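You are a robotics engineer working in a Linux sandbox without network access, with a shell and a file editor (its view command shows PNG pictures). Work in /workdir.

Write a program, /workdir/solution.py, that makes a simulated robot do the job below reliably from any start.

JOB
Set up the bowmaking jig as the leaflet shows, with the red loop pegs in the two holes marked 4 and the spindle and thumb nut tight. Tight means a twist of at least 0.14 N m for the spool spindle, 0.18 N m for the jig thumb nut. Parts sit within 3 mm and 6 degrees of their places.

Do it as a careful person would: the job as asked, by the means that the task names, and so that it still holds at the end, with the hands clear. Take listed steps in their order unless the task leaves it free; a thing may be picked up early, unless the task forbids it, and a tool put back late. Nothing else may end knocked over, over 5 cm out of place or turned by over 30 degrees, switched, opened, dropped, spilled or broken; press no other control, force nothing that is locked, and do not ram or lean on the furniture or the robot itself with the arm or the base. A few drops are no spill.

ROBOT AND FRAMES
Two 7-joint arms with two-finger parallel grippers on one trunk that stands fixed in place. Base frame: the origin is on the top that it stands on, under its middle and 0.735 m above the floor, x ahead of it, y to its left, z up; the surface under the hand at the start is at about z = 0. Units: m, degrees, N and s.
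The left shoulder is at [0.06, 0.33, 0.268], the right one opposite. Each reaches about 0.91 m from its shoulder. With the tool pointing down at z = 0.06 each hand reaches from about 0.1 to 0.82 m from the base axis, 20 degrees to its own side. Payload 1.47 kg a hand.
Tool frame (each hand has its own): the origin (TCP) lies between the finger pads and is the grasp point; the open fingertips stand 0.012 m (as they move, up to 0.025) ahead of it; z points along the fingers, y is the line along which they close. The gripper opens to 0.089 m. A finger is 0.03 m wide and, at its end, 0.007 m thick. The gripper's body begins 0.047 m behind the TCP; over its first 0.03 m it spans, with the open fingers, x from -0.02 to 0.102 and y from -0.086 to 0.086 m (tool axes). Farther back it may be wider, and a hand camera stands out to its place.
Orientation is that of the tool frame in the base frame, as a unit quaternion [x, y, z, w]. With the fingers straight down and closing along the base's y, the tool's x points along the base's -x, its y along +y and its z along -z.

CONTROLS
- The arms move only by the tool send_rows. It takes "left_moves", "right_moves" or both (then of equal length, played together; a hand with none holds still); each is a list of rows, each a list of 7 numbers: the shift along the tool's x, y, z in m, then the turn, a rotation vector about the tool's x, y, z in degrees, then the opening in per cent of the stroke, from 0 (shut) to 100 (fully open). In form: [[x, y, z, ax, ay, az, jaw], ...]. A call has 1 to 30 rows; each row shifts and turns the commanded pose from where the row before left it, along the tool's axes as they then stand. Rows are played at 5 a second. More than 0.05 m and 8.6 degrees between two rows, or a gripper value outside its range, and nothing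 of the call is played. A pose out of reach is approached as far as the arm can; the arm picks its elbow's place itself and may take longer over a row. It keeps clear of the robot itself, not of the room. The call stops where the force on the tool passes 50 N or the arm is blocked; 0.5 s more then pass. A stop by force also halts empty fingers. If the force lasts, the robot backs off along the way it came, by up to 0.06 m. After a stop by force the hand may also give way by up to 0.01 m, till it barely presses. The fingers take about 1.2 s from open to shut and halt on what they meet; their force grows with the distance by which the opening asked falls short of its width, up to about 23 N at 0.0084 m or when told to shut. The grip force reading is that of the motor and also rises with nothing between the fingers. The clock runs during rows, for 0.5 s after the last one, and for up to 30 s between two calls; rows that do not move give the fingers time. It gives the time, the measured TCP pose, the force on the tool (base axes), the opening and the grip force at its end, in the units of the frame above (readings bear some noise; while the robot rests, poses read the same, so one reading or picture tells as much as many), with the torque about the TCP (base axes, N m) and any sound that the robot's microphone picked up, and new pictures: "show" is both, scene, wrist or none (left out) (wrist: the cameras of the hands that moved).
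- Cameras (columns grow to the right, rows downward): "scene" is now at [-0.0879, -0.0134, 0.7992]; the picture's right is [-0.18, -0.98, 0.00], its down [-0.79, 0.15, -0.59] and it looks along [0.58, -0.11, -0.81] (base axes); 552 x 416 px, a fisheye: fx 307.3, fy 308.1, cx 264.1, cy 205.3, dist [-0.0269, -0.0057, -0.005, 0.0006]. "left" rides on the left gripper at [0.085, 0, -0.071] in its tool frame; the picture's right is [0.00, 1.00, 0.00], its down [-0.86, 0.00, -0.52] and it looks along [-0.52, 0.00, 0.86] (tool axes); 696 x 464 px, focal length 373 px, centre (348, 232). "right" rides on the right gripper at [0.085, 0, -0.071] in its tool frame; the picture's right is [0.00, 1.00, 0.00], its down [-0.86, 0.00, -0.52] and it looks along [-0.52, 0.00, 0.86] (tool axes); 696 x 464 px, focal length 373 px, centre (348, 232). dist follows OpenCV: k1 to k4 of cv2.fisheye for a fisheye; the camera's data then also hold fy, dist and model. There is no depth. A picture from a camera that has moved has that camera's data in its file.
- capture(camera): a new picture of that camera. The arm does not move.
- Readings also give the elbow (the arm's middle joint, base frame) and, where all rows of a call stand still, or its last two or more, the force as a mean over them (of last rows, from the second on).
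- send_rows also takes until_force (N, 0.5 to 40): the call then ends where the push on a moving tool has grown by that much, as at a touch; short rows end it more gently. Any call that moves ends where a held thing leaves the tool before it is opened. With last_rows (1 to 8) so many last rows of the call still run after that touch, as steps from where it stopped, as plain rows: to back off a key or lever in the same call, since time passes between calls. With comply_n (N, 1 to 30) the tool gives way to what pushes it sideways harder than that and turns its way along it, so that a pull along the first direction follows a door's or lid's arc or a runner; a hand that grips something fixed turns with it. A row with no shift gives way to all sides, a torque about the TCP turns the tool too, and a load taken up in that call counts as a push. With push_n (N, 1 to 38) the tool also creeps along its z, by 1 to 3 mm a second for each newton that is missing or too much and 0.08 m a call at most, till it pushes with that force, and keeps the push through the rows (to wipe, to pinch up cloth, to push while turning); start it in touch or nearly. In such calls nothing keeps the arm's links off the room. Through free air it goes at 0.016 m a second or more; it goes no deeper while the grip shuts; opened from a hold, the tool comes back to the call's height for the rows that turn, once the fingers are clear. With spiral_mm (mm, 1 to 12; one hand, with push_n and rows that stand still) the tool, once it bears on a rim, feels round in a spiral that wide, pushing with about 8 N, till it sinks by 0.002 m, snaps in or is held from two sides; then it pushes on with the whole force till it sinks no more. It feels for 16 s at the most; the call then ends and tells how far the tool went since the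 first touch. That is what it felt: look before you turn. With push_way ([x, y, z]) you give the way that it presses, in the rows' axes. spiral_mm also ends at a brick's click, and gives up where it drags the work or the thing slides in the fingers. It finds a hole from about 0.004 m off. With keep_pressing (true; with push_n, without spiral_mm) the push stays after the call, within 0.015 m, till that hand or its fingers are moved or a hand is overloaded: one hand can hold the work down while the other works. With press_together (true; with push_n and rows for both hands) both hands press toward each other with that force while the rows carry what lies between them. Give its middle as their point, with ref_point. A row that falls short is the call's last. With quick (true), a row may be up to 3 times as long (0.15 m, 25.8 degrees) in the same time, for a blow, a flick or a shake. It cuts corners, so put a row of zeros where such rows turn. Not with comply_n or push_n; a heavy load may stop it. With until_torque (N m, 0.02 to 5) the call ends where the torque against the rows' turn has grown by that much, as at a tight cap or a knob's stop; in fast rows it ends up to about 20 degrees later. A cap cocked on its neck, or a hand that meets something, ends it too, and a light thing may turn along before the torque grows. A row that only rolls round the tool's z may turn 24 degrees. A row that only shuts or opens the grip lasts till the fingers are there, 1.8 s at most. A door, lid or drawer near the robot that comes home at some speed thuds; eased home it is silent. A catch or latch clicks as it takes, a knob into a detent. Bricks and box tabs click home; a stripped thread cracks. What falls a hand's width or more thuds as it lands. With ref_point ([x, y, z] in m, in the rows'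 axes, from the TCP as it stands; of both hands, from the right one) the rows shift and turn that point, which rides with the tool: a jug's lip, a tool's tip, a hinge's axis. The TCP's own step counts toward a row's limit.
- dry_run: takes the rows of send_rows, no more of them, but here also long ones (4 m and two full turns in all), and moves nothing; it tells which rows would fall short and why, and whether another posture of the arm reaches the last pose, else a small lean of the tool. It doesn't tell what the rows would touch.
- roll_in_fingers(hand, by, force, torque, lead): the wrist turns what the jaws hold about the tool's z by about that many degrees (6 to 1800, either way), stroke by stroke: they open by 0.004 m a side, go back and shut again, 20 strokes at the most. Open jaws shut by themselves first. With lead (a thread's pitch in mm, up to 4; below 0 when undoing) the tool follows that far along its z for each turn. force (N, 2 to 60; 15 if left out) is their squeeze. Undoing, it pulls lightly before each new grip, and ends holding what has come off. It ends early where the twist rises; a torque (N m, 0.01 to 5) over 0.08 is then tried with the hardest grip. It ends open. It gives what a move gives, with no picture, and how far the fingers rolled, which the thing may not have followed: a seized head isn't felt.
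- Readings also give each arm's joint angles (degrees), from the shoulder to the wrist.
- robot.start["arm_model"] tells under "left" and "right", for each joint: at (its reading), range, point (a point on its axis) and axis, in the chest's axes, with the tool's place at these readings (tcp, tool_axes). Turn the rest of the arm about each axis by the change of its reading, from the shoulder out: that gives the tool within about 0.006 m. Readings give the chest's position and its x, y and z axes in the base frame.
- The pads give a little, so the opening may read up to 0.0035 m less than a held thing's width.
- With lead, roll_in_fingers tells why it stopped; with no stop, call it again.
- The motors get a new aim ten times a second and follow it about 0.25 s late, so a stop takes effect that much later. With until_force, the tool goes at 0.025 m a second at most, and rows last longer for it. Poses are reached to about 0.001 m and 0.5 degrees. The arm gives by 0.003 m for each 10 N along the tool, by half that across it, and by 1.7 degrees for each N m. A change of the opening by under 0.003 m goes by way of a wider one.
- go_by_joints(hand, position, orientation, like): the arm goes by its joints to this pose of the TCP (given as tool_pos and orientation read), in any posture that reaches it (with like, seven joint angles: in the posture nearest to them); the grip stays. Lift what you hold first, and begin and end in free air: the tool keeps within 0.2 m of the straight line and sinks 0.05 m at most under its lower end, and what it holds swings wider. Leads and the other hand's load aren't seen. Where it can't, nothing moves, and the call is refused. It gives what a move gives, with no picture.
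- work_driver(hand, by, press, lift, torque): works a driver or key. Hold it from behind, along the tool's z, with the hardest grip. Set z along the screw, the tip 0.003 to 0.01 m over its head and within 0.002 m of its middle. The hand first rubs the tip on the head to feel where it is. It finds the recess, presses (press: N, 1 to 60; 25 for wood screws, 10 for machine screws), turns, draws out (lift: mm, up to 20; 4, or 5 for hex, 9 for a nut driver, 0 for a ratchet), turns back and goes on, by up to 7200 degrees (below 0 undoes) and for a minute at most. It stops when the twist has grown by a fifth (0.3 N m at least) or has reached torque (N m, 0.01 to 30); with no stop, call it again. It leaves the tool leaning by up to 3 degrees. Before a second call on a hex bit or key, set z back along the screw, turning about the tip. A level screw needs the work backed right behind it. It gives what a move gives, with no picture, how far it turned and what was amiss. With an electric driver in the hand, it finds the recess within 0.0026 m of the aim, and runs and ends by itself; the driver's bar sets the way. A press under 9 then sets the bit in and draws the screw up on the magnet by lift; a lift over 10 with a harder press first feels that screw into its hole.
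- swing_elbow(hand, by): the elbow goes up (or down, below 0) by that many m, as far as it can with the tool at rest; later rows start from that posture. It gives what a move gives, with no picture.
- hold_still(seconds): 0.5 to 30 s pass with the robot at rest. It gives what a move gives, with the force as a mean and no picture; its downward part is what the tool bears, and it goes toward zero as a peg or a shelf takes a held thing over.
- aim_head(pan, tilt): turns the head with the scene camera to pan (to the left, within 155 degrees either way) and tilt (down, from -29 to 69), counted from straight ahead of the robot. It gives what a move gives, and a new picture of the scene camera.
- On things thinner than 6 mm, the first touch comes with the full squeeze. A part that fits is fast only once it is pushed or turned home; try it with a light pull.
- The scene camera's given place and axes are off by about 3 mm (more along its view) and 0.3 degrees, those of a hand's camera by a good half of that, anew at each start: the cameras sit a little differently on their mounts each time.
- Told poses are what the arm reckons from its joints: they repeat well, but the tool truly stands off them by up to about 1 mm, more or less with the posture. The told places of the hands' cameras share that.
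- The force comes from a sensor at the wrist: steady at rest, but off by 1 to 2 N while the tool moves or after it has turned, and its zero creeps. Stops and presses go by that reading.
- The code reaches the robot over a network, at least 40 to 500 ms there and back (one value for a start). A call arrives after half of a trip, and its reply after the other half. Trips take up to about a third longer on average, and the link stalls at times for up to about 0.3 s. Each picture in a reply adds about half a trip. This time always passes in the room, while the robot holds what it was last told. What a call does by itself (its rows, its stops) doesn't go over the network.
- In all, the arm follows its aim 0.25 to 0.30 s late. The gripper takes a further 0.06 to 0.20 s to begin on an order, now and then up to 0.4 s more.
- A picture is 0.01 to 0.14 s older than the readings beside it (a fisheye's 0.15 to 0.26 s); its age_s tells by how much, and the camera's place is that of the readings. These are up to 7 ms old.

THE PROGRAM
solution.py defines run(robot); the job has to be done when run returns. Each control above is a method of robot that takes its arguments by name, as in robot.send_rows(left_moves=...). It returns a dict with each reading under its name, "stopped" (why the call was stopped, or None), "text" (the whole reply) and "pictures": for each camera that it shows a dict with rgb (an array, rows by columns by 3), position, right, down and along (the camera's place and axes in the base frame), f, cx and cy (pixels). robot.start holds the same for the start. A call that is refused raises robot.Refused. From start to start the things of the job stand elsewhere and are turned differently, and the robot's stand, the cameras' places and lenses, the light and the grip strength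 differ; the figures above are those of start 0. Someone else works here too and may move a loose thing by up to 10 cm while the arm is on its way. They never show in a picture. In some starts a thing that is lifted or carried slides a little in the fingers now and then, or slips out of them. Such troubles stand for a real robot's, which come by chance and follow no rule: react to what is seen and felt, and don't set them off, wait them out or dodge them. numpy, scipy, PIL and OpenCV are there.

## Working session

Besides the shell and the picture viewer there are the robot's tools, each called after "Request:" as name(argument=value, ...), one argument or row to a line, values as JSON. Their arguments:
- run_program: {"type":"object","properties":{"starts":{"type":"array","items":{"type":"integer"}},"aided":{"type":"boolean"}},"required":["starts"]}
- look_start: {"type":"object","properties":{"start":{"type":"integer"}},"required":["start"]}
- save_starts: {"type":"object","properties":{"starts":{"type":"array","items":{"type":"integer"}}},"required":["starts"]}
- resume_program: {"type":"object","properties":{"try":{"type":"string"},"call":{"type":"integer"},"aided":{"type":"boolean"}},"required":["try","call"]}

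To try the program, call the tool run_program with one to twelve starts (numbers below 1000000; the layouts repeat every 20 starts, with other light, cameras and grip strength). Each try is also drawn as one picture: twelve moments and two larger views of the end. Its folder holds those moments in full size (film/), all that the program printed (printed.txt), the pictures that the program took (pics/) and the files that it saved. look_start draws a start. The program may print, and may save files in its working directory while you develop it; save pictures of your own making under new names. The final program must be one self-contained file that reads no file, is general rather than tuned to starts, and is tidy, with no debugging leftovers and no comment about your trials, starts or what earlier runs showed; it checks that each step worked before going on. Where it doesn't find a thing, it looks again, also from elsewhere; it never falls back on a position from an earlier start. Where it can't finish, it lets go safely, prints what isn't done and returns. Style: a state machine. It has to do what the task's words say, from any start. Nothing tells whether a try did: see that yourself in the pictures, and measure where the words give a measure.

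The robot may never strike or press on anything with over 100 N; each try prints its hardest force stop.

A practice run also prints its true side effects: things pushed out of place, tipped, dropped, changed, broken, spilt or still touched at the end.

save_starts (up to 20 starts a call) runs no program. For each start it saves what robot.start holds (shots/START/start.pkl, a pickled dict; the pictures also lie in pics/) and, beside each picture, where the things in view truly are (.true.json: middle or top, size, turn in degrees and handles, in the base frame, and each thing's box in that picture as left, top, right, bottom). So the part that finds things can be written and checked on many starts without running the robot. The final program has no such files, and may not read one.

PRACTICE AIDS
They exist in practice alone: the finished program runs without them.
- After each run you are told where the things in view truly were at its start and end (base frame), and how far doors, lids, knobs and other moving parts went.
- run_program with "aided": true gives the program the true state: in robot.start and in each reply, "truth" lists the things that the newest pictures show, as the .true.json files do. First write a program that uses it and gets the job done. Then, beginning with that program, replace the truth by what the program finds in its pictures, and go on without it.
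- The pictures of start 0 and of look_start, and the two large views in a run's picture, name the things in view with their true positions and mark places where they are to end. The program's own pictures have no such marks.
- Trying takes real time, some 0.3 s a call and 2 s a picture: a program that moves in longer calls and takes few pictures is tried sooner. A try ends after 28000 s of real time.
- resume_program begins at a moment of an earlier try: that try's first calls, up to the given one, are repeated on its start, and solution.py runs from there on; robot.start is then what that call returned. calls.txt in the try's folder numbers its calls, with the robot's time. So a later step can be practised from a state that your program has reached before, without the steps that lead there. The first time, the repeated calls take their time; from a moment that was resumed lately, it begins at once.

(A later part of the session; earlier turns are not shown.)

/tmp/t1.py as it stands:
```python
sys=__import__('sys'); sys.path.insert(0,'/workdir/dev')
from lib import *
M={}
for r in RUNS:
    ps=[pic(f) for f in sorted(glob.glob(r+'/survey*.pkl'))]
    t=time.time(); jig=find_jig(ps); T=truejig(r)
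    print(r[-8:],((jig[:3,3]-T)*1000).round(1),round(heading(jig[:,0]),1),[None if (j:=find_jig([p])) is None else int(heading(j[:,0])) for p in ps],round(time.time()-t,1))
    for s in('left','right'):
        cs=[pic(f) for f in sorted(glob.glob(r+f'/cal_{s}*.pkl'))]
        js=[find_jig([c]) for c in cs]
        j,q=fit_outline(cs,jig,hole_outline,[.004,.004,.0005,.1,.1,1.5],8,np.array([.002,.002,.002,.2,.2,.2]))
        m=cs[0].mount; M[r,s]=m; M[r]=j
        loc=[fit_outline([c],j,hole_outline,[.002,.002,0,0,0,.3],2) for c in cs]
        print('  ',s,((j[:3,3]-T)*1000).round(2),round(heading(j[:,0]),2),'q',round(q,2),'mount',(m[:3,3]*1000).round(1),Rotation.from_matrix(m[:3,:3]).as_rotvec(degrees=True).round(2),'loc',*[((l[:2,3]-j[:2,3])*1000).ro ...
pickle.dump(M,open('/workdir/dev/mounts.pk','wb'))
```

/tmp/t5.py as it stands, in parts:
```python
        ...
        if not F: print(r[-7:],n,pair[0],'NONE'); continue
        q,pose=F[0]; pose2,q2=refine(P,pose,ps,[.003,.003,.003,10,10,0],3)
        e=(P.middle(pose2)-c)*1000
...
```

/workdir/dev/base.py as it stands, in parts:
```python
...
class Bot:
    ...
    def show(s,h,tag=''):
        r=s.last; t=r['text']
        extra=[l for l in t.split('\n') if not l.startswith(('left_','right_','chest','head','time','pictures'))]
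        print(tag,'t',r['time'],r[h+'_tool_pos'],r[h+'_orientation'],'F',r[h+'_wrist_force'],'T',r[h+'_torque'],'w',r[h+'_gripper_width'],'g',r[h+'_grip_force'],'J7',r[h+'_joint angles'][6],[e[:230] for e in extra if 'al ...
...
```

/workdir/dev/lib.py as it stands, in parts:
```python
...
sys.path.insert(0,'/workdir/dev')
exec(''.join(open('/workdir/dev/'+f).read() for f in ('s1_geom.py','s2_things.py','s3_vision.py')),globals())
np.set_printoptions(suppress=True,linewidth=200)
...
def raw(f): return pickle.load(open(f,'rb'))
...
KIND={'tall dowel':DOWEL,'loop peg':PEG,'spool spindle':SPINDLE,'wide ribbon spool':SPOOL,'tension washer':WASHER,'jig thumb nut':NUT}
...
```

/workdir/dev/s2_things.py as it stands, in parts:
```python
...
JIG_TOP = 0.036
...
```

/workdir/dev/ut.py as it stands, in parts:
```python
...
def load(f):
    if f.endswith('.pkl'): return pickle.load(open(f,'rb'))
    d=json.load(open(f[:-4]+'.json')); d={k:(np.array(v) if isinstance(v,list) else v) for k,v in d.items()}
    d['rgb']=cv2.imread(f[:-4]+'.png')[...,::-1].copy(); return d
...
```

```bash
cd /workdir; python3 /tmp/t1.py > /tmp/o1; sed -i 's/\[.003,.003,.003,10,10,0\],3)/[.003,.003,.003,10,10,0],0.0015)/' /tmp/t5.py; python3 /tmp/t5.py
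```

```text
start10 dowel0 a q0.36 0.36 [ 0.5 -0.4 -1.4] t1 0.5/0 [] 1.3
start42 dowel0 lie0 q0.53 0.53 [-0.   1.1  2.8] t87 87.3/90 [0.34, 0.12] 0.6
_start6 dowel0 lie0 q0.37 0.37 [-16.5  11.    0.1] t91 90.6/90 [0.23] 0.8
start68 dowel0 lie0 q0.42 0.42 [ 2.1 -1.2 -3.9] t86 85.6/90 [0.37] 0.5
start10 peg0 lie0 q0.52 0.51 [ 0.5 -0.1  0.5] t94 94.7/90 [0.39, 0.2] 0.9
start11 spindle lie0 q0.63 0.63 [ 0.9  0.8 -0.1] t100 99.6/102 [0.14] 1.1
start25 spindle lie0 q0.62 0.62 [1.8 1.7 1.4] t102 102.1/102 [0.19] 0.7
start10 spool a q0.51 0.51 [ 1.9  0.4 -0.3] t2 2.2/0 [] 1.3
start11 spool a q0.52 0.52 [-0.2  0.6  0.1] t2 2.2/0 [] 1.4
_start6 spool lie0 q0.59 0.59 [-1.1  2.3  0.6] t1 0.8/0 [] 1.1
start10 washer lie0 q0.55 0.55 [ 0.3 -0.4 -0.7] t3 2.9/0 [] 0.6
start10 nut a q0.49 0.49 [1.3 0.9 0.3] t2 2.3/0 [] 1.0
start42 nut a q0.56 0.57 [ 0.9  0.5 -0.3] t3 3.6/0 [] 0.7
```

View /tmp/m.png

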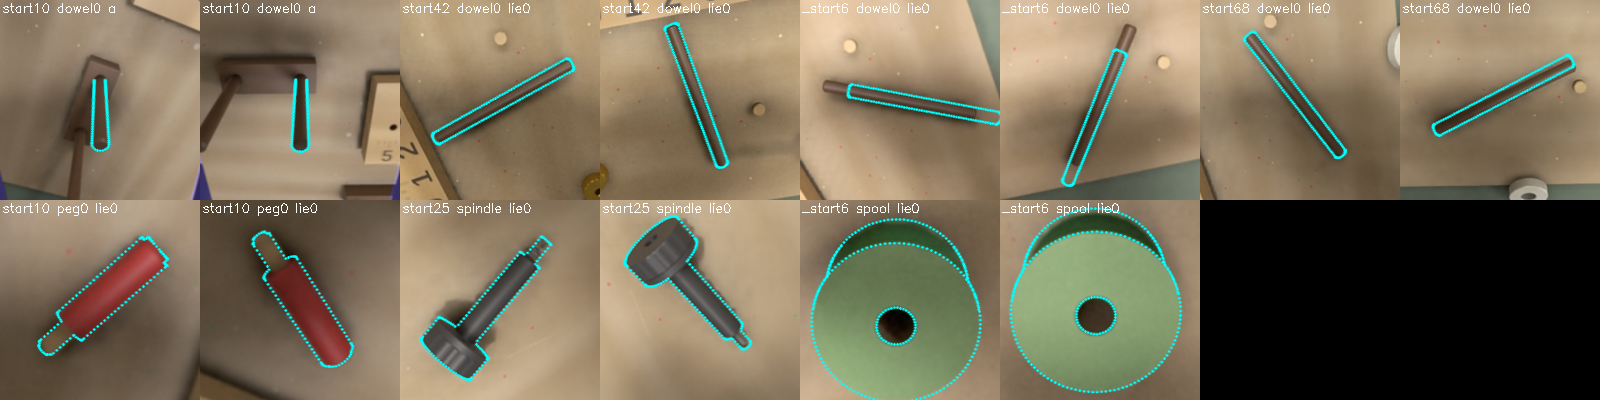

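```bash
cd /workdir
mkdir -p dev/t; cp /tmp/t[1-5].py dev/t/; grep -n "until_force\|roll_in\|until_torque" dev/e[2-6].py | cut -c1-230; cut -c1-260 runs/007_start0/printed.txt | tail -22; cut -c1-260 runs/008_start0/printed.txt | grep -v settle | head -24
```

```text
dev/e3.py:25:        b.move(h,[dst[0]+off,dst[1],zg-0.005],DOWN,step=0.002,until_force=4); b.show(h,'touch')
dev/e3.py:31:        b.send(h,[[0,0,-0.001,0,0,0,0]]*14,until_force=4); b.show(h,'pull')
dev/e4.py:14:    b.move(h,[*S,0.075],DOWN,step=0.002,until_force=4); b.show(h,'touch'); b.truth('spindle')
dev/e4.py:18:        b.last=robot.roll_in_fingers(hand=h,by=720,lead=1.0,torque=0.2,force=20); b.show(h,'roll'); b.truth('spindle','making')
dev/e5.py:10:    b.move(h,[*S,0.055],DOWN,step=0.002,until_force=3); b.show(h,'down')
dev/e5.py:15:        b.send(h,[[0,0,0,0,0,1.5,0]]*30,until_torque=0.2 if i==0 else 0.03); b.show(h,'twist')
dev/e5.py:31:        b.move(h,[*S,zt],DOWN,step=0.004,until_force=4); b.show(h,'touch'); b.truth(name)
dev/e5.py:36:        b.last=robot.roll_in_fingers(hand=h,by=1800,lead=1.0,torque=0.24,force=15); b.show(h,'roll'); b.truth('nut','spindle','making')
dev/e6.py:11:        b.last=robot.roll_in_fingers(hand=h,by=90,lead=1.0,torque=tq,force=23); b.show(h,f'roll {tq}'); b.truth('nut','spindle','making')
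grip right 0 0.0252 22.8 [-0.4, 0.9, -0.1] 401.4
gripped nut t 401.4 [0.4263, -0.3457, 0.0358] [0.003, 1.0, 0.001, -0.001] F [-0.4, 0.9, -0.1] T [-0.06, -0.03, 0.0] w 0.0252 g 22.8 J7 -129.8 []
   TRUTH jig thumb nut [0.43, -0.155, 0.125] 78.0 0 [0.119, 0.131]
move right [ 0.4305 -0.155   0.11  ] err [-0.1  0.1 22.9] F [0.6, 0.0, -0.7] stop stopped in row 5 (right hand): the force on the tool changed by as much as was a t 407.9 [118.2, -58.8, -80.5, 132.5, -60.6, 75.8, -110.1]
touch t 407.9 [0.4304, -0.1549, 0.1329] [0.003, 1.0, -0.001, 0.0] F [0.6, 0.0, -0.7] T [0.04, -0.07, 0.0] w 0.0247 g 22.9 J7 -110.1 ["stopped in row 5 (right hand): the force on the tool changed by as much as was asked; the commanded pose now lies on the row's
   TRUTH jig thumb nut [0.43, -0.155, 0.113] 73.0 0 [0.107, 0.119]
roll t 473.5 [0.4298, -0.1552, 0.13] [-0.497, 0.868, -0.003, 0.001] F [0.2, -0.1, -0.1] T [0.0, 0.05, 0.0] w 0.038 g 0.0 J7 146.2 ['fingers rolled: 1200.0', 'strokes: 7']
   TRUTH jig thumb nut [0.43, -0.155, 0.11] -48.0 0 [0.104, 0.116]
   TRUTH bowmaking jig [0.43, -0.01, 0.027] -90.0 0 [0.009, 0.045]
roll t 534.9 [0.4302, -0.1547, 0.1272] [-0.422, 0.907, -0.002, -0.005] F [0.1, 0.2, 0.0] T [-0.04, 0.03, 0.0] w 0.038 g 0.1 J7 155.1 ['fingers rolled: 910.0', 'strokes: 6']
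   TRUTH spool spindle [0.43, -0.155, 0.074] 17.0 0 [0.036, 0.111]
   TRUTH jig thumb nut [0.43, -0.155, 0.107] 122.0 0 [0.101, 0.113]
   TRUTH bowmaking jig [0.43, -0.01, 0.027] -90.0 0 [0.009, 0.045]
roll t 560.6 [0.4297, -0.155, 0.127] [0.988, 0.152, 0.0, 0.001] F [0.2, 0.1, -0.1] T [-0.03, 0.06, 0.01] w 0.038 g 0.0 J7 7.4 ['fingers rolled: 68.0', 'strokes: 2', 'stopped: the twist at the wrist rose to the torque asked for']
   TRUTH spool spindle [0.43, -0.155, 0.074] 7.0 0 [0.036, 0.111]
   TRUTH jig thumb nut [0.43, -0.155, 0.107] 53.0 0 [0.101, 0.113]
   TRUTH bowmaking jig [0.43, -0.01, 0.027] -90.0 0 [0.009, 0.045]
grip right 50 0.0439 0.0 [0.3, 0.2, -0.6] 562.1
   TRUTH wide ribbon spool [0.43, -0.155, 0.071] -11.0 0 [0.05, 0.092]
   TRUTH tension washer [0.43, -0.155, 0.097] -173.0 0 [0.092, 0.101]
   TRUTH spool spindle [0.43, -0.155, 0.074] 7.0 0 [0.036, 0.111]
   TRUTH jig thumb nut [0.43, -0.155, 0.107] 53.0 0 [0.101, 0.113]
roll 0.24 t 578.4 [0.4305, -0.1549, 0.1269] [0.995, 0.103, 0.0, 0.001] F [0.2, 0.1, 0.0] T [-0.04, 0.06, 0.02] w 0.038 g 0.1 J7 13.1 ['fingers rolled: 2.0', 'strokes: 2', 'stopped: the twist at the wrist rose to the torque asked for']
   TRUTH spool spindle [0.43, -0.155, 0.074] 6.0 0 [0.036, 0.111]
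   TRUTH jig thumb nut [0.43, -0.155, 0.107] 48.0 0 [0.101, 0.113]
   TRUTH bowmaking jig [0.43, -0.01, 0.027] -90.0 0 [0.009, 0.045]
roll 0.3 t 596.0 [0.4299, -0.1546, 0.1261] [0.768, -0.641, 0.001, 0.0] F [0.3, -0.3, 0.0] T [0.03, 0.06, 0.01] w 0.038 g 0.1 J7 104.5 ['fingers rolled: 90.0', 'strokes: 3']
   TRUTH spool spindle [0.43, -0.155, 0.074] 6.0 0 [0.036, 0.111]
   TRUTH jig thumb nut [0.43, -0.155, 0.107] 46.0 0 [0.101, 0.113]
   TRUTH bowmaking jig [0.43, -0.01, 0.027] -90.0 0 [0.009, 0.045]
roll 0.4 t 611.4 [0.4299, -0.1546, 0.1259] [-0.576, 0.817, -0.001, 0.0] F [0.3, 0.0, -0.2] T [0.0, 0.06, 0.01] w 0.0395 g 0.1 J7 134.4 ['fingers rolled: 90.0', 'strokes: 2']
   TRUTH spool spindle [0.43, -0.155, 0.074] 6.0 0 [0.036, 0.111]
   TRUTH jig thumb nut [0.43, -0.155, 0.107] 44.0 0 [0.101, 0.113]
   TRUTH bowmaking jig [0.43, -0.01, 0.027] -90.0 0 [0.009, 0.045]
roll 0.6 t 633.2 [0.4302, -0.1549, 0.1261] [0.77, -0.637, 0.001, 0.002] F [0.7, -0.3, 0.1] T [0.03, 0.12, 0.0] w 0.0393 g 0.0 J7 104.1 ['fingers rolled: 90.0', 'strokes: 2']
   TRUTH spool spindle [0.43, -0.155, 0.074] 6.0 0 [0.036, 0.111]
   TRUTH jig thumb nut [0.43, -0.155, 0.107] 33.0 0 [0.101, 0.113]
   TRUTH bowmaking jig [0.43, -0.01, 0.027] -90.0 0 [0.009, 0.045]
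grip right 50 0.0445 0.0 [0.6, -0.2, -0.1] 634.6
0.8600947856903076 {'stopped': None, 'right hand would fall short': "row 1, 2 (row 1: the arm would meet the robot's body; short by 0.009 m and 0.0 degrees; no clear posture reaches the last pose from here)", 'pictures': {}} 
TEXT right hand would fall short: row 1, 2 (row 1: the arm would meet the robot's body; short by 0.009 m and 0.0 degrees; no clear posture reaches the last pose from here)
0.775984525680542 {'stopped': None, 'right hand would fall short': "row 2 (row 2: the arm would meet the robot's body; short by 0.186 m and 0.0 degrees; no clear posture reaches the last pose from here; it does with the tool turned by [-15.0, -3.0, 0.0] degree
TEXT right hand would fall short: row 2 (row 2: the arm would meet the robot's body; short by 0.186 m and 0.0 degrees; no clear posture reaches the last pose from here; it does with the tool turned by [-15.0, -3.0, 0.0] degrees about the base axes)
1.0321731567382812 {'stopped': None, 'right hand would fall short': 'row 1, 2 (row 1: the arm would meet the other arm; short by 0.104 m and 0.0 degrees; no clear posture reaches the last pose from here; it does with the tool turned by [12.0, -8.0, 0.0] degree
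TEXT right hand would fall short: row 1, 2 (row 1: the arm would meet the other arm; short by 0.104 m and 0.0 degrees; no clear posture reaches the last pose from here; it does with the tool turned by [12.0, -8.0, 0.0] degrees about the base axes)
{'stopped': None, 'text': 'every row is in reach', 'every row is in reach': '', 'truth': [{'name': 'tall dowel', 'centre': [0.421, 0.03, 0.078], 'size': [0.01, 0.01, 0.12], 'yaw': -78.0, 'tilt': 0, 'foot_top_z': [0.018, 0.138]}, {'name': 'tall dowel', 'centre'
```

```bash
cd /workdir; cat > dev/s1_geom.py <<'E'
"""Set up the bowmaking jig: two dowels, two loop pegs, spindle, spool, washer and thumb nut.

All things are found with the hand cameras. Poses are 4 x 4 matrices in the base frame; units are m, degrees and N.
"""

from dataclasses import dataclass
from enum import Enum, auto
from functools import lru_cache
from itertools import combinations, product

import cv2
import numpy as np
from scipy import ndimage, optimize
from scipy.spatial.transform import Rotation

# ---------------------------------------------------------------- geometry

UP = np.array([0.0, 0.0, 1.0])


def unit(v):
    return v / np.maximum(np.linalg.norm(v, axis=-1, keepdims=True), 1e-12)


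def wrap(degrees):
    return (degrees + 180.0) % 360.0 - 180.0


def heading(v):
    return np.degrees(np.arctan2(v[1], v[0]))


def direction(degrees):
    return np.array([np.cos(np.radians(degrees)), np.sin(np.radians(degrees)), 0.0])


def angle_between(a, b):
    return np.degrees(np.arctan2(np.linalg.norm(np.cross(a, b)), np.dot(a, b)))


def turn(rotation_vector):
    return Rotation.from_rotvec(rotation_vector, degrees=True).as_matrix()


def swing(a, b):
    """The shortest rotation that takes direction a to direction b."""
    return turn(unit(np.cross(a, b)) * angle_between(a, b))


def frame(position, rotation=np.eye(3)):
    pose = np.eye(4)
    pose[:3, :3], pose[:3, 3] = rotation, position
    return pose


def from_step(step):
    """The pose made by a shift and a rotation vector."""
    return frame(step[:3], turn(step[3:]))


def step_between(a, b):
    """The shift and the rotation vector, in a's axes, that lead from pose a to pose b."""
    apart = np.linalg.inv(a) @ b
    return np.concatenate([apart[:3, 3], Rotation.from_matrix(apart[:3, :3]).as_rotvec(degrees=True)])


def distance(a, b):
    return np.linalg.norm(a[:3, 3] - b[:3, 3])


def tilt(pose):
    return angle_between(pose[:3, 2], UP)


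def shifted(pose, by):
    return frame(pose[:3, 3] + by, pose[:3, :3])


def at_least(pose, z):
    return shifted(pose, UP * max(0.0, z - pose[2, 3]))


def to_outer(pose, points):
    return points @ pose[:3, :3].T + pose[:3, 3]


def to_inner(pose, points):
    return (points - pose[:3, 3]) @ pose[:3, :3]


def tool_rotation(yaw, lean=0.0):
    """Fingers down with the camera on the side `yaw`; a positive lean raises the camera."""
    return turn(UP * yaw) @ np.diag([1.0, -1.0, -1.0]) @ turn([0, lean, 0])


def tool_yaw(pose):
    return heading(swing(pose[:3, 2], -UP) @ pose[:3, 0])


def within(points, area, margin=0.0):
    """Whether points lie in an area (x from, x to, y from, y to)."""
    x, y = points[..., 0], points[..., 1]
    return (x > area[0] - margin) & (x < area[1] + margin) & (y > area[2] - margin) & (y < area[3] + margin)


def grid(area, step, z=0.0):
    x, y = np.meshgrid(np.arange(area[0], area[1], step), np.arange(area[2], area[3], step), indexing="ij")
    return np.dstack([x, y, np.full_like(x, z)])


def circle(centre, radius, spacing=0.0015):
    """Points and tangents of a circle about the z direction."""
    angles = np.linspace(0, 2 * np.pi, max(16, int(2 * np.pi * radius / spacing)), endpoint=False)
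    cos, sin = np.cos(angles), np.sin(angles)
    return centre + radius * np.column_stack([cos, sin, 0 * cos]), np.column_stack([-sin, cos, 0 * cos])


E
cat > dev/s2_things.py <<'E'
# ---------------------------------------------------------------- the kit


@dataclass(frozen=True)
class Part:
    """A round part. Its frame has the origin at its foot and z along its axis."""

    name: str
    barrels: tuple  # (from, to, radius) of the cylinders that make up its shape
    coloured: int  # so many of the first barrels have the colour below
    colour: tuple  # ranges of warmth, tint and lightness, measured against the board's wood
    grip: float  # the height at which it is gripped
    width: float  # its width there
    bore: float = 0.0  # the radius of its through hole
    sunk: float = 0.0  # how deep it stands in its holder
    lying: float = 90.0  # its tilt when it lies on its side
    reversible: bool = True

    @property
    def length(self):
        return max(top for _, top, _ in self.barrels)

    @property
    def radius(self):
        return max(radius for _, _, radius in self.barrels)

    def middle(self, pose):
        return to_outer(pose, UP * self.length / 2)

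    def placed(self, middle, rotation):
        return frame(middle - rotation[:, 2] * self.length / 2, rotation)

    def reversed(self, pose):
        return pose @ from_step([0, 0, self.length, 0, 180, 0])

    def lowest(self, pose):
        rise, sideways = pose[2, 2], np.hypot(pose[0, 2], pose[1, 2])
        return pose[2, 3] + min(z * rise - radius * sideways for *ends, radius in self.barrels for z in ends)

    def rims(self, pose, start=0.0):
        """For each barrel, points round its two ends; what lies below `start` is left out."""
        return [to_outer(pose, np.vstack([circle(UP * max(z, start), radius, 0.005)[0] for z in ends]))
                for *ends, radius in self.barrels]


DOWEL = Part("dowel", ((0.001, 0.119, 0.005), (0.0, 0.12, 0.004)),
             1, ((-0.17, 0.35), (0.03, 0.2), (-9, -0.25)), grip=0.088, width=0.01, sunk=0.018)
PEG = Part("loop peg", ((0.016, 0.064, 0.008), (0.016, 0.066, 0.0062), (0.0015, 0.016, 0.004), (0.0, 0.016, 0.0028)),
           2, ((0.0, 9), (0.35, 9), (-9, 9)), grip=0.044, width=0.016, sunk=0.016, reversible=False)
SPINDLE = Part("spindle", ((0.0005, 0.0135, 0.0156), (0.0, 0.063, 0.006), (0.0, 0.075, 0.003)),
               2, ((-0.6, -0.11), (-0.06, 0.11), (-9, -0.2)), grip=0.042, width=0.012, lying=101.5, reversible=False)
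SPOOL = Part("spool", ((0.0, 0.002, 0.028), (0.04, 0.042, 0.028), (0.0, 0.042, 0.0265)),
             3, ((-0.5, 0.15), (-9, -0.29), (-9, 9)), grip=0.026, width=0.056, bore=0.0065)
WASHER = Part("washer", ((0.0, 0.009, 0.0168),),
              1, ((-0.5, -0.095), (-0.08, 0.06), (-0.5, 9)), grip=0.0045, width=0.0335, bore=0.0066)
NUT = Part("thumb nut", ((0.0, 0.012, 0.0127),),
           1, ((0.24, 9), (-0.6, -0.11), (-9, 9)), grip=0.006, width=0.0255, bore=0.0036)

# The jig's frame has its origin on the jig's top at the zero mark; the numerals lie toward -x.
INCH = 0.0254
BOARD_TOP, HOLDER_TOP, JIG_TOP = 0.009, 0.03, 0.036
JIG_HOLES = np.array([[side * 0.009, 0.0, 0.00525] for side in (1, -1)]
                     + [[0.0, mark * INCH, 0.00425] for mark in (-5, -4, -3, -2, 2, 3, 4, 5)])  # x, y, radius
STUD = (0.0, -0.185)
THREAD_PITCH_MM = 1.0
NUMERALS_AREA = (-0.041, -0.029, -0.135, 0.135)
JIG_AREA = (-0.048, 0.048, -0.23, 0.15)
HOLDER_AREA = (-0.016, 0.016, -0.03, 0.03)  # round each of its holes
BOARD_AREA = (-0.22, 0.355, -0.48, 0.40)
LEAFLET_AREA = (0.155, 0.355, -0.255, 0.175)
LEAFLET_SLOPE = 1.4


@dataclass(frozen=True)
class Step:
    """One step of the leaflet. Heights are those of the part's foot over the jig's top."""

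    name: str
    part: Part
    spot: tuple  # on the jig
    entry: float  # where the part would stop if it missed its hole
    seat: float  # where it ends
    thread: float = 0.0  # the way down to the seat that is screwed
    twist: float = 0.0  # what counts as tight, in N m

    def pose(self, jig, height=None):
        return frame(to_outer(jig, np.array([*self.spot, self.seat if height is None else height])))


STEPS = (
    Step("first dowel in its centre hole", DOWEL, (-0.009, 0.0), 0.0, -0.018),
    Step("second dowel in its centre hole", DOWEL, (0.009, 0.0), 0.0, -0.018),
    Step("first loop peg in a hole marked 4", PEG, (0.0, -4 * INCH), 0.0, -0.016),
    Step("second loop peg in a hole marked 4", PEG, (0.0, 4 * INCH), 0.0, -0.016),
    Step("spindle tight on the stud", SPINDLE, STUD, 0.009, 0.0, thread=0.006, twist=0.14),
    Step("spool on the spindle", SPOOL, STUD, 0.075, 0.014),
    Step("washer on the spool", WASHER, STUD, 0.075, 0.056),
    Step("thumb nut tight on the spindle", NUT, STUD, 0.075, 0.065, thread=0.006, twist=0.18),
)

# ---------------------------------------------------------------- the hand, in its tool frame

STROKE = 0.089
CAMERA = frame([0.085, 0.0, -0.071], turn([0, -31.3, 0]) @ turn([0, 0, 90]))
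HAND_BLOCKS = (  # x, y and z ranges of the links, the camera, the body and the wrist
    ((-0.02, 0.02), (-0.075, 0.075), (-0.077, -0.046)),
    ((0.02, 0.102), (-0.05, 0.05), (-0.12, -0.047)),
    ((-0.04, 0.04), (-0.06, 0.06), (-0.16, -0.077)),
    ((-0.05, 0.05), (-0.05, 0.05), (-0.26, -0.16)),
)


def fingertip(opening):
    """How far the fingertips stand ahead of the TCP; they swing on a parallel linkage."""
    return np.sqrt(0.055 ** 2 - ((opening - 0.018) / 2) ** 2) - 0.03


def finger_blocks(opening):
    """The x, y and z ranges of the blocks that make up both fingers."""
    inner, tip = opening / 2, fingertip(opening)
    pieces = ((0.015, 0.008, 0.0, 0.02), (0.015, 0.013, 0.02, 0.045), (0.018, 0.03, 0.045, 0.065))
    return [((-half, half), sorted([side * inner, side * (inner + thick)]), (tip - far, tip - near))
            for side in (1, -1) for half, thick, near, far in pieces]


def surface(block, step):
    axes = [np.linspace(low, high, int((high - low) / step) + 2) for low, high in block]
    points = np.array(np.meshgrid(*axes)).reshape(3, -1).T
    return points[((points == points.min(0)) | (points == points.max(0))).any(1)]


@lru_cache(maxsize=None)
def hand_points(*openings):
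    """Points all over the hand, with the fingers at each of these openings."""
    fingers = [surface(block, 0.005) for opening in openings for block in finger_blocks(opening)]
    return np.vstack(fingers + [surface(block, 0.009) for block in HAND_BLOCKS])


E
cat > dev/s3_vision.py <<'E'
# ---------------------------------------------------------------- pictures

TONES = np.array([[0.59, 0.31, -0.79], [0.83, -1.38, 0.55], [0.33, 0.34, 0.33]])  # from log RGB
TONE_SOFTNESS = np.float32([0.1, 0.05, 0.4])
WOOD_RGB = (155.0, 130.0, 98.0)


def sample(image, pixels):
    rows = np.clip(pixels, -9, 9999).astype(np.float32).reshape(-1, pixels.shape[-2] if pixels.ndim > 2 else 1, 2)
    return cv2.remap(image, rows, None, cv2.INTER_LINEAR).reshape(pixels.shape[:-1] + image.shape[2:])


def crop(image, corner, shape):
    shift = np.float32([[1, 0, -corner[0]], [0, 1, -corner[1]]])
    return cv2.warpAffine(image, shift, tuple(map(int, shape[::-1])), flags=cv2.INTER_NEAREST)


class Picture:
    """One view of a hand's camera. `mount` corrects the camera's told place."""

    def __init__(self, data, mount, opening):
        self.rgb = cv2.GaussianBlur(data["rgb"].astype(np.float32), (0, 0), 0.7)
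        self.told = frame(data["position"], np.column_stack([data["right"], data["down"], data["along"]]))
        self.mount = mount
        self.focal, self.centre = data["f"], np.array([data["cx"], data["cy"]]) - 0.5
        self.tones = self.leaflet = None
        self.likenesses = {}
        clear = np.ones(self.rgb.shape[:2], np.float32)
        for block in finger_blocks(opening):
            corners = to_outer(self.told @ np.linalg.inv(CAMERA), np.array(list(product(*block))))
            cv2.fillConvexPoly(clear, cv2.convexHull(np.int32(self.project(corners))), 0)
        self.clear = cv2.erode(clear, np.ones((7, 7), np.uint8))

    @property
    def camera(self):
        return self.told @ self.mount

    @property
    def eye(self):
        return self.camera[:3, 3]

    def project(self, points):
        seen = to_inner(self.camera, points)
        return self.centre + self.focal * seen[..., :2] / np.maximum(seen[..., 2:], 1e-3)

    def on_level(self, pixels, z):
        """The points at height z that these pixels show."""
        rays = np.insert((pixels - self.centre) / self.focal, 2, 1.0, axis=-1) @ self.camera[:3, :3].T
        return self.eye + rays * (z - self.eye[2]) / np.minimum(rays[..., 2:], -1e-3)

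    def shows(self, points):
        return sample(self.clear, self.project(points)) > 0.99

    def lightness(self, points):
        return np.log(sample(self.rgb[..., 0], self.project(points)) + 12)

    def balance(self, board):
        """Measure the colours against the board's wood, and mask out the leaflet with its drawn parts."""
        tones = np.log(self.rgb + 6) @ TONES.T
        bare = grid(BOARD_AREA, 0.01, BOARD_TOP - JIG_TOP)
        bare = to_outer(board, bare[~within(bare, LEAFLET_AREA, 0.01) & ~within(bare, JIG_AREA, 0.01)])
        bare = bare[self.shows(bare)]
        wood = np.median(sample(tones, self.project(bare)), axis=0) if len(bare) > 30 else TONES @ np.log(WOOD_RGB)
        self.tones = np.float32(tones - wood)
        pixels = np.dstack(np.meshgrid(*map(np.arange, self.clear.shape[::-1])))
        eye, ground = to_inner(board, self.eye), to_inner(board, self.on_level(pixels, BOARD_TOP))
        eye_gap, ground_gap = (p[..., 2] + JIG_TOP - leaflet_height(p) for p in (eye, ground))
        share = eye_gap / np.maximum(eye_gap - ground_gap, 1e-6)
        self.leaflet = (share < 1) & within(eye + share[..., None] * (ground - eye), LEAFLET_AREA)

    def likeness(self, part):
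        """For each pixel, how well it has the part's colour, from 0 to 1."""
        if part not in self.likenesses:
            low, high = np.float32(part.colour).T
            margins = np.minimum(self.tones - low, high - self.tones) / TONE_SOFTNESS
            self.likenesses[part] = np.clip(0.5 + margins, 0, 1).prod(2) * self.clear * ~self.leaflet
        return self.likenesses[part]


def leaflet_height(points):
    return BOARD_TOP + LEAFLET_SLOPE * (points[..., 0] - LEAFLET_AREA[0])


# ---------------------------------------------------------------- fitting outlines to edges


def nearest_edges(picture, points, tangents, reach):
    """For outline points: how many pixels off an edge lies, how clear it is (NaN if hidden), and pixels per m."""
    pixels = picture.project(points)
    along = unit(picture.project(points + 1e-4 * tangents) - pixels)
    normals = np.column_stack([along[:, 1], -along[:, 0]])
    offsets = np.arange(-int(4 * reach) - 2, int(4 * reach) + 3) / 2
    lines = pixels[:, None] + normals[:, None] * offsets[:, None]
    colours = sample(picture.rgb, lines) + 12
    change = np.gradient(colours, 0.5, axis=1)
    shading = (change * unit(colours)).sum(2, keepdims=True) * unit(colours)
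    strength = np.linalg.norm(shading + 3 * (change - shading), axis=2)
    level = ndimage.uniform_filter1d(colours.mean(2), 9, axis=1)
    peaks = (strength >= np.roll(strength, 1, 1)) & (strength > np.roll(strength, -1, 1))
    peaks[:, [0, -1]] = False
    merit = peaks * strength / (strength + 0.15 * level) * np.exp(-0.5 * (offsets / reach) ** 2)
    best, row = np.clip(merit.argmax(1), 1, len(offsets) - 2), np.arange(len(points))
    before, here, after = (strength[row, best + k] for k in (-1, 0, 1))
    misses = offsets[best] + 0.25 * np.clip((after - before) / np.maximum(2 * here - before - after, 1e-6), -1, 1)
    clarity = np.where(sample(picture.clear, lines).min(1) > 0.99, merit[row, best], np.nan)
    seen = to_inner(picture.camera, points)
    slopes = np.column_stack([normals, -(normals * seen[:, :2]).sum(1) / seen[:, 2]]) * picture.focal / seen[:, 2:]
    return misses, clarity, slopes @ picture.camera[:3, :3].T


def fit_outline(pictures, pose, outline, spread, reach, mount_spread=np.zeros(6)):
    """Move `pose` till its outline lies on the pictures' edges; returns it and how well it does, from 0 to 1.

    `spread` is how far it may be off along and about its own axes, `reach` how many pixels to search.
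    With `mount_spread`, the pictures' common camera mount is corrected as well.
    """
    spreads = np.concatenate([spread, mount_spread])
    state, start, mount = np.zeros(12), pose, pictures[0].mount
    for width in [*np.geomspace(reach, 1.0, 10), 1.0, 1.0, 1.0]:
        measured = []
        for picture in pictures:
            points, tangents = outline(pose, picture.eye)
            misses, clarity, slopes = nearest_edges(picture, points, tangents, width)
            of_pose = np.array([slopes, np.radians(np.cross(points - pose[:3, 3], slopes))]) @ start[:3, :3]
            of_mount = np.array([slopes, np.radians(np.cross(points - picture.eye, slopes))]) @ picture.camera[:3, :3]
            measured.append((misses, clarity, np.hstack([*of_pose, *-of_mount]) * spreads))
        misses, clarity, slopes = map(np.concatenate, zip(*measured))
        if np.isfinite(clarity).sum() < 12:
            return start, 0.0
        step = np.zeros(12)
        for _ in range(4):
            weights = np.nan_to_num(clarity) / (width * (1 + (2 * (misses - slopes @ step) / width) ** 2)) ** 2
            step = np.linalg.solve(slopes.T * weights @ slopes + np.eye(12), slopes.T * weights @ misses - state)
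        state += step
        pose = start @ from_step((state * spreads)[:6])
        if mount_spread.any():
            for picture in pictures:
                picture.mount = mount @ from_step((state * spreads)[6:])
    return pose, float(np.nanmean(clarity))


# ---------------------------------------------------------------- seeing the jig


def dark_spots(picture):
    """Places at the height of the jig's top that look like its holes."""
    points = picture.on_level(picture.centre, JIG_TOP) + grid((-0.36, 0.36, -0.36, 0.36), 0.0015)
    light = picture.lightness(points)
    ring = cv2.circle(np.zeros((13, 13), np.uint8), (6, 6), 5, 1)
    depth = ndimage.percentile_filter(light, 25, footprint=ring) - cv2.GaussianBlur(light, (0, 0), 1.3)
    depth = cv2.GaussianBlur(depth * picture.shows(points), (0, 0), 0.8)
    return points[(depth > 0.3) & (depth == ndimage.maximum_filter(depth, 7))]


def find_jig(pictures):
    """The jig's frame from its pattern of holes and the side on which its numerals stand, or None."""
    def matches(picture):
        spots = dark_spots(picture)
        for (a, b), apart in product(combinations(spots, 2), (4 * INCH, 6 * INCH)):
            if abs(np.linalg.norm(b - a) - apart) < 0.004:
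                jig = frame((a + b) / 2, turn(UP * (heading(b - a) - 90)))
                gaps = np.linalg.norm(to_outer(jig, JIG_HOLES * [1, 1, 0])[:, None] - spots, axis=2).min(1)
                yield np.sum(np.maximum(0, 1 - (gaps / 0.005) ** 2)), picture, jig

    def lettering(pose):
        points = to_outer(pose, grid(NUMERALS_AREA, 0.001))
        light = view.lightness(points)
        steps = np.abs(light[:, 2:] - light[:, :-2])[view.shows(points)[:, 1:-1]]
        return np.minimum(steps, 0.3).mean() if steps.size else 0.0

    count, view, found = max((m for p in pictures for m in matches(p)), key=lambda m: m[0], default=(0, None, None))
    return max((found, found @ from_step([0, 0, 0, 0, 0, 180])), key=lettering) if count > 4.7 else None


def fit_jig(pictures, jig, covered, spread, reach, mount_spread=np.zeros(6)):
    """Fit the rims of the jig's holes, but for those at the spots `covered`."""
    rims = [circle([x, y, 0.0], radius) for x, y, radius in JIG_HOLES if (x, y) not in covered]
    points, tangents = map(np.vstack, zip(*rims))
    return fit_outline(pictures, jig, lambda pose, eye: (to_outer(pose, points), tangents @ pose[:3, :3].T),
                       spread, reach, mount_spread)


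# ---------------------------------------------------------------- seeing parts


def buried(part, pose):
    """How much of the foot end of an upright dowel or peg is hidden in a hole."""
    hidden = part.sunk + 0.002
    return hidden if part.sunk and tilt(pose) < 15 and pose[2, 3] < HOLDER_TOP - 0.002 else 0.0


def pierced(part, points, rays):
    """Whether lines through these points, in the part's frame, pass through the part."""
    hit = np.zeros(len(points), bool)
    closest = -(points[:, :2] * rays[:, :2]).sum(1) / ((rays[:, :2] ** 2).sum(1) + 1e-12)
    for low, high, radius in part.barrels:
        ends = (np.array([[low], [high]]) - points[:, 2]) / (rays[:, 2] + 1e-12)
        way = np.clip(closest, ends.min(0), ends.max(0))
        hit |= np.linalg.norm(points[:, :2] + way[:, None] * rays[:, :2], axis=1) < radius
    return hit


def part_outline(part, pose, eye, hidden):
    """Points and tangents of the part's silhouette and, for a ring, of the face that it shows."""
    eye, pieces = to_inner(pose, eye), []
    for low, high, radius in part.barrels:
        aside = np.degrees(np.arccos(min(1.0, radius / (np.hypot(*eye[:2]) + 1e-9))))
        heights = np.arange(low + 0.001, high, 0.002)[:, None] * UP
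        pieces += [(heights + radius * direction(heading(eye) + side * aside), 0 * heights + UP) for side in (1, -1)]
        pieces += [circle(UP * z, radius) for z in (low, high)]
    points, tangents = map(np.vstack, zip(*pieces))
    rays = unit(points - eye)
    across = 0.00015 * unit(np.cross(tangents, rays))
    shown = (pierced(part, points + across, rays) != pierced(part, points - across, rays)) & (points[:, 2] >= hidden)
    face = []
    if part.bore and not 0 < eye[2] < part.length:
        z = part.length * (eye[2] > 0)
        face = [circle(UP * z, part.radius), circle(UP * z, part.bore, 0.001)]
        shown &= points[:, 2] != z
    points, tangents = map(np.vstack, zip((points[shown], tangents[shown]), *face))
    return to_outer(pose, points), tangents @ pose[:3, :3].T


def silhouette(part, pose, picture):
    """The top left pixel of a window round the part, and in it masks of its colour and of its surroundings."""
    rims = [np.clip(picture.project(rim), -300, 1000) for rim in part.rims(pose, buried(part, pose))[:part.coloured]]
    corner = np.int32(np.vstack(rims).min(0)) - 8
    mask = np.zeros(np.int32(np.vstack(rims).max(0) - corner + 9)[::-1], np.uint8)
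    for rim in rims:
        cv2.fillConvexPoly(mask, cv2.convexHull(np.int32((rim - corner) * 16)), 1, shift=4)
    away = cv2.distanceTransform(1 - mask, cv2.DIST_L2, 3)
    return corner, np.float32(cv2.erode(mask, np.ones((3, 3)))), np.float32((away > 1.5) & (away < 7))


def colour_match(part, pose, pictures):
    """How much more the part's colour shows inside its silhouette than round it, in the pictures that show it."""
    scores = []
    for picture in pictures:
        corner, inside, around = silhouette(part, pose, picture)
        clear, like = (crop(image, corner, inside.shape) for image in (picture.clear, picture.likeness(part)))
        if (inside * clear).sum() > 0.6 * inside.sum() + 5:
            scores.append(np.average(like, weights=inside * clear) - np.average(like, weights=around * clear + 1e-9))
    return max(0.0, np.mean(scores)) if scores else 0.0


def fit_part(part, pose, pictures, spread, reach=0.003):
    """Fit the part's outline, turning it about its middle; returns its pose and how clear its edges are."""
    to_foot, hidden = frame(-UP * part.length / 2), buried(part, pose)
    scale = max(picture.focal / np.linalg.norm(picture.eye - part.middle(pose)) for picture in pictures)
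    middle, clarity = fit_outline(pictures, frame(part.middle(pose), pose[:3, :3]),
                                  lambda at, eye: part_outline(part, at @ to_foot, eye, hidden),
                                  spread, np.clip(reach * scale, 3, 12))
    return middle @ to_foot, clarity


def best_fit(part, poses, pictures, spread, reach=0.003):
    """Fit the part from each of these poses; returns the result that edges and colour bear out best."""
    fits = [fit_part(part, pose, pictures, spread, reach) for pose in poses]
    return max(((pose, clarity * colour_match(part, pose, pictures) ** 0.5) for pose, clarity in fits),
               key=lambda fit: fit[1])


def resting_attitudes(part):
    """Rotations in which the part may rest, upright first, each with the height of its middle."""
    yield np.eye(3), (HOLDER_TOP - part.sunk if part.sunk else BOARD_TOP) + part.length / 2
    for yaw in range(0, 180 if part.reversible else 360, 30 if part.bore else 10):
        rotation = turn(UP * yaw) @ turn([0, part.lying, 0])
        yield rotation, BOARD_TOP - part.lowest(part.placed(np.zeros(3), rotation))


def best_shift(part, pose, picture, reach):
    """Slide the part at its height to where its silhouette best covers its colour; returns the score and the pose."""
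    corner, inside, around = silhouette(part, pose, picture)
    scene = crop(picture.likeness(part), corner - reach, np.add(inside.shape, 2 * reach))
    scores = cv2.matchTemplate(scene, inside / (inside.sum() + 1) - around / (around.sum() + 1), cv2.TM_CCORR)
    _, score, _, shift = cv2.minMaxLoc(scores)
    middle = part.middle(pose)
    return score, part.placed(picture.on_level(picture.project(middle) + shift - reach, middle[2]), pose[:3, :3])


def guesses(part, picture, region):
    """Rough poses of the part at the patches of its colour in one picture."""
    scale = picture.focal / np.linalg.norm(picture.on_level(picture.centre, BOARD_TOP) - picture.eye)
    like, size = picture.likeness(part), max(2.0, part.radius * scale)
    patches = cv2.GaussianBlur(like, (0, 0), size / 2) - 0.8 * cv2.blur(like, (int(6 * size),) * 2)
    reach = int(max(size, part.length * scale / 2))
    peaks = np.argwhere((patches > 0.12) & (patches == ndimage.maximum_filter(patches, reach)))
    pixels = [peak[::-1] for peak in sorted(peaks, key=lambda peak: -patches[tuple(peak)])]
    for pixel in [pixel for pixel in pixels if region(picture.on_level(pixel, HOLDER_TOP + part.length / 3))
                  or region(picture.on_level(pixel, BOARD_TOP))][:10]:
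        poses = [part.placed(picture.on_level(pixel, z), rotation) for rotation, z in resting_attitudes(part)]
        upright, *lying = [best_shift(part, pose, picture, reach) for pose in poses]
        for _, pose in (upright, max(lying, key=lambda shift: shift[0])):
            score, pose = best_shift(part, pose, picture, 10)
            if score > 0.2:
                yield pose


def agree_on_height(part, pose, picture, pictures):
    """Move a guess along its line of sight to where the other pictures show the part too."""
    middle = part.middle(pose)
    lifts = np.arange(-0.012, 0.036, 0.003) if sum(p.shows(middle) for p in pictures) > 1 else [0.0]
    poses = [part.placed(picture.on_level(picture.project(middle), middle[2] + z), pose[:3, :3]) for z in lifts]
    scores = [colour_match(part, pose, pictures) - 2 * abs(z) for pose, z in zip(poses, lifts)]
    return max(scores), poses[np.argmax(scores)]


def refine(part, pose, pictures):
    """Settle a guess: try it tilted or slid along its axis too, and level it if it nearly stands or lies flat."""
    free = [0.004, 0.004, 0.004, 10, 10, 0]
    if part.bore:
        starts = [part.placed(part.middle(pose), turn(35 * direction(yaw))) for yaw in range(0, 360, 60)]
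    else:
        pose, _ = fit_part(part, pose, pictures, free)
        starts = [pose @ frame(UP * slide) for slide in (-0.018, -0.009, 0.009, 0.018) if not buried(part, pose)]
    pose, quality = best_fit(part, [pose, *starts], pictures, free)
    if part.reversible and tilt(pose) > 90:
        pose = part.reversed(pose)
    for rest in (0.0, part.lying):
        if abs(tilt(pose) - rest) < 7:
            level = part.placed(part.middle(pose), turn(UP * heading(pose[:3, 2])) @ turn([0, rest, 0]))
            level, fit = best_fit(part, [level], pictures, [0.002, 0.002, 0.002, 2 if rest else 0, 0, 0])
            if fit > 0.85 * quality:
                return level, fit
    return pose, quality


def find_parts(part, pictures, region, count):
    """Up to `count` places in the region where the pictures show such a part, as (pose, quality), the best first."""
    rough = [agree_on_height(part, pose, picture, pictures)
             for picture in pictures for pose in guesses(part, picture, region)]
    rough = [pose for score, pose in sorted(rough, key=lambda r: -r[0]) if score > 0.15 and region(part.middle(pose))]
    fits = [best_fit(part, [pose], pictures, [0.004, 0.004, 0.004, 10, 10, 0]) for pose in rough[:4 + 4 * count]]
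    found = []
    for pose, _ in sorted(fits, key=lambda fit: -fit[1]):
        apart = all(np.linalg.norm(part.middle(pose) - part.middle(other)) > 0.014 for other, _ in found)
        if apart and len(found) < count:
            found.append(refine(part, pose, pictures))
    return sorted(found, key=lambda fit: -fit[1])


E
cat > dev/s4_arm.py <<'E'
# ---------------------------------------------------------------- free space

TABLE_AREA = (-0.3, 0.9, -0.95, 0.8)
CELL = 0.001
TALL = 0.6
ARM_BASES = np.array([[0.06, 0.33], [0.06, -0.33]])
ARM_BASE_RADIUS = 0.066
TRUNK_AREA = (-0.3, 0.1, -0.04, 0.04)


def cells(points):
    return np.int32((points[..., :2] - [TABLE_AREA[0], TABLE_AREA[2]]) / CELL + 0.5)


class Relief:
    """The height of whatever stands at each spot of the table."""

    def __init__(self, heights, margin=0.0):
        self.heights = cv2.dilate(heights, np.ones((2 * round(margin / CELL) + 1,) * 2, np.uint8))

    def at(self, points):
        index = np.clip(cells(points), 0, np.array(self.heights.shape) - 1)
        return self.heights[index[..., 0], index[..., 1]]

    def gap(self, pose, points):
        """How far these points of a frame stay above everything."""
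        points = to_outer(pose, points)
        return (points[:, 2] - self.at(points)).min()


class Bench:
    """What is known of the table: the board, the jig, the holders and the parts."""

    def __init__(self, jig):
        self.board = self.jig = jig
        self.holder_holes = []
        self.loose = {step.part: [] for step in STEPS}
        self.done = []
        spots = grid(TABLE_AREA, CELL)
        local = to_inner(jig, spots)
        robot = within(spots, TRUNK_AREA)
        for base in ARM_BASES:
            robot |= np.linalg.norm(spots[..., :2] - base, axis=2) < ARM_BASE_RADIUS
        beside = np.maximum(BOARD_AREA[2] - local[..., 1], local[..., 1] - BOARD_AREA[3])
        self.ground = np.float32(np.select(
            [robot | (local[..., 0] > BOARD_AREA[1]) | (local[..., 1] > BOARD_AREA[3] + 0.22),
             within(local, LEAFLET_AREA, 0.005), within(local, BOARD_AREA), beside > 0.07],
            [TALL, leaflet_height(local) + 0.015, BOARD_TOP, 0.08], 0.0))

    def relief(self, margin, parts=True, without=None):
        blocks = [(to_outer(self.jig, np.array(list(product(JIG_AREA[:2], JIG_AREA[2:], [0.0])))))]
        for x, y in self.holder_holes:
            corners = np.array(list(product(HOLDER_AREA[:2], HOLDER_AREA[2:], [0.0])))
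            blocks.append(to_outer(frame([x, y, HOLDER_TOP], self.board[:3, :3]), corners))
        if parts:
            things = [(step.part, step.pose(self.jig)) for step in self.done]
            things += [(part, pose) for part, poses in self.loose.items() for pose in poses if pose is not without]
            blocks += [rim for part, pose in things for rim in part.rims(pose)]
        heights = self.ground.copy()
        for block in sorted(blocks, key=lambda block: block[:, 2].max()):
            cv2.fillConvexPoly(heights, cv2.convexHull(cells(block)[:, ::-1].copy()), float(block[:, 2].max()))
        return Relief(np.maximum(heights, self.ground), margin)

    def missing(self, part):
        return sum(step.part is part and step not in self.done for step in STEPS)

    def search(self, part, pictures, near=None):
        """Poses in which the pictures show such a part that is not yet on the jig, the best first."""
        fixed = self.relief(0.0, parts=False)
        seats = [part.middle(step.pose(self.jig)) for step in self.done if step.part is part]

        def region(point):
            return (fixed.at(point) < min(JIG_TOP + 0.001, point[2] + 0.002) and point[0] > -0.05
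                    and all(np.linalg.norm(point - seat) > 0.011 for seat in seats)
                    and (near is None or np.linalg.norm((point - near)[:2]) < 0.16))

        found = find_parts(part, pictures, region, self.missing(part) + 1)
        return [pose for pose, quality in found
                if quality > 0.27 and region(part.middle(pose)) and part.lowest(pose) > -0.008]

    def note(self, part, poses):
        """Take in new sightings; older ones stay as far as such parts are still unaccounted for."""
        older = [old for old in self.loose[part] if all(distance(old, pose) > 0.02 for pose in poses)]
        self.loose[part] = (poses + older)[:self.missing(part)]
        for pose in self.loose[part]:
            new = all(np.linalg.norm(pose[:2, 3] - hole) > 0.015 for hole in self.holder_holes)
            if new and buried(part, pose) and not within(to_inner(self.jig, pose[:3, 3]), JIG_AREA):
                self.holder_holes.append(pose[:2, 3])

    def forget(self, part, pose):
        self.loose[part] = [other for other in self.loose[part] if other is not pose]

    def free_spots(self):
        """Places on the board with room all round."""
        roomy = self.relief(0.06)
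        spots = to_outer(self.board, grid(BOARD_AREA, 0.02, BOARD_TOP - JIG_TOP))
        return spots[(roomy.at(spots) < BOARD_TOP + 0.001) & within(to_inner(self.board, spots), BOARD_AREA, -0.06)]


# ---------------------------------------------------------------- the arms

FLIGHT_HEIGHT = 0.22  # clears the dowels even where a move by joints sags
LEFT_ELBOW_LIMIT = 0.44  # keeps the left arm off the wall beside the table
JOINT_MARGINS = np.array([15, 25, 0, 2, 30, 10, 20])


class Trouble(Exception):
    """Something did not go as planned."""


class Arm:
    """One arm with its gripper and camera."""

    def __init__(self, robot, side):
        self.robot, self.side, self.sign = robot, side, 1 if side == "left" else -1
        self.reply = robot.start
        model = robot.start["arm_model"][side]
        self.pivots = np.array(model["point"]) + robot.start["chest position"]
        self.axes = unit(np.array(model["axis"]))
        self.model_angles, self.model_pose = np.array(model["at"]), self.pose
        self.limits = np.array(model["range"]).T + [JOINT_MARGINS, -JOINT_MARGINS]
        self.opening = STROKE  # as last ordered
        self.mount = np.eye(4)  # the correction of the camera's told place
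        self.jig = None  # the jig's frame by this arm's own reckoning
        self.load = self.held = None  # the part in the fingers and its pose in the tool frame

    def read(self, name):
        return np.array(self.reply[f"{self.side}_{name}"], float)

    @property
    def pose(self):
        return frame(self.read("tool_pos"), Rotation.from_quat(self.read("orientation")).as_matrix())

    @property
    def width(self):
        return float(self.read("gripper_width"))

    def polar(self, pose):
        """A tool pose as bearing and distance from the shoulder, height, and twist against the bearing."""
        away = pose[:3, 3] - self.pivots[0]
        return np.array([heading(away), np.hypot(*away[:2]), pose[2, 3], wrap(tool_yaw(pose) - heading(away))])

    def effort(self, pose):
        """How awkward a tool pose is for this arm."""
        _, reach, _, twist = self.polar(pose)
        return 40 * abs(reach - 0.4) + (twist / 70) ** 2

    def posture(self, goal):
        """Joint angles that reach the goal with the elbow up and clear of the wall, or None."""
        def motions(free):
            turns = turn(self.axes * (np.insert(free, 2, 0.0) - self.model_angles)[:, None])
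            chain = [np.eye(4)]
            for pivot, rotation in zip(self.pivots, turns):
                chain.append(chain[-1] @ frame(pivot - rotation @ pivot, rotation))
            return chain

        def miss(free):
            return step_between(goal, motions(free)[-1] @ self.model_pose) * [300, 300, 300, 1, 1, 1]

        bearing, _, _, twist = self.polar(goal)
        limits = np.delete(self.limits, 2, axis=1)
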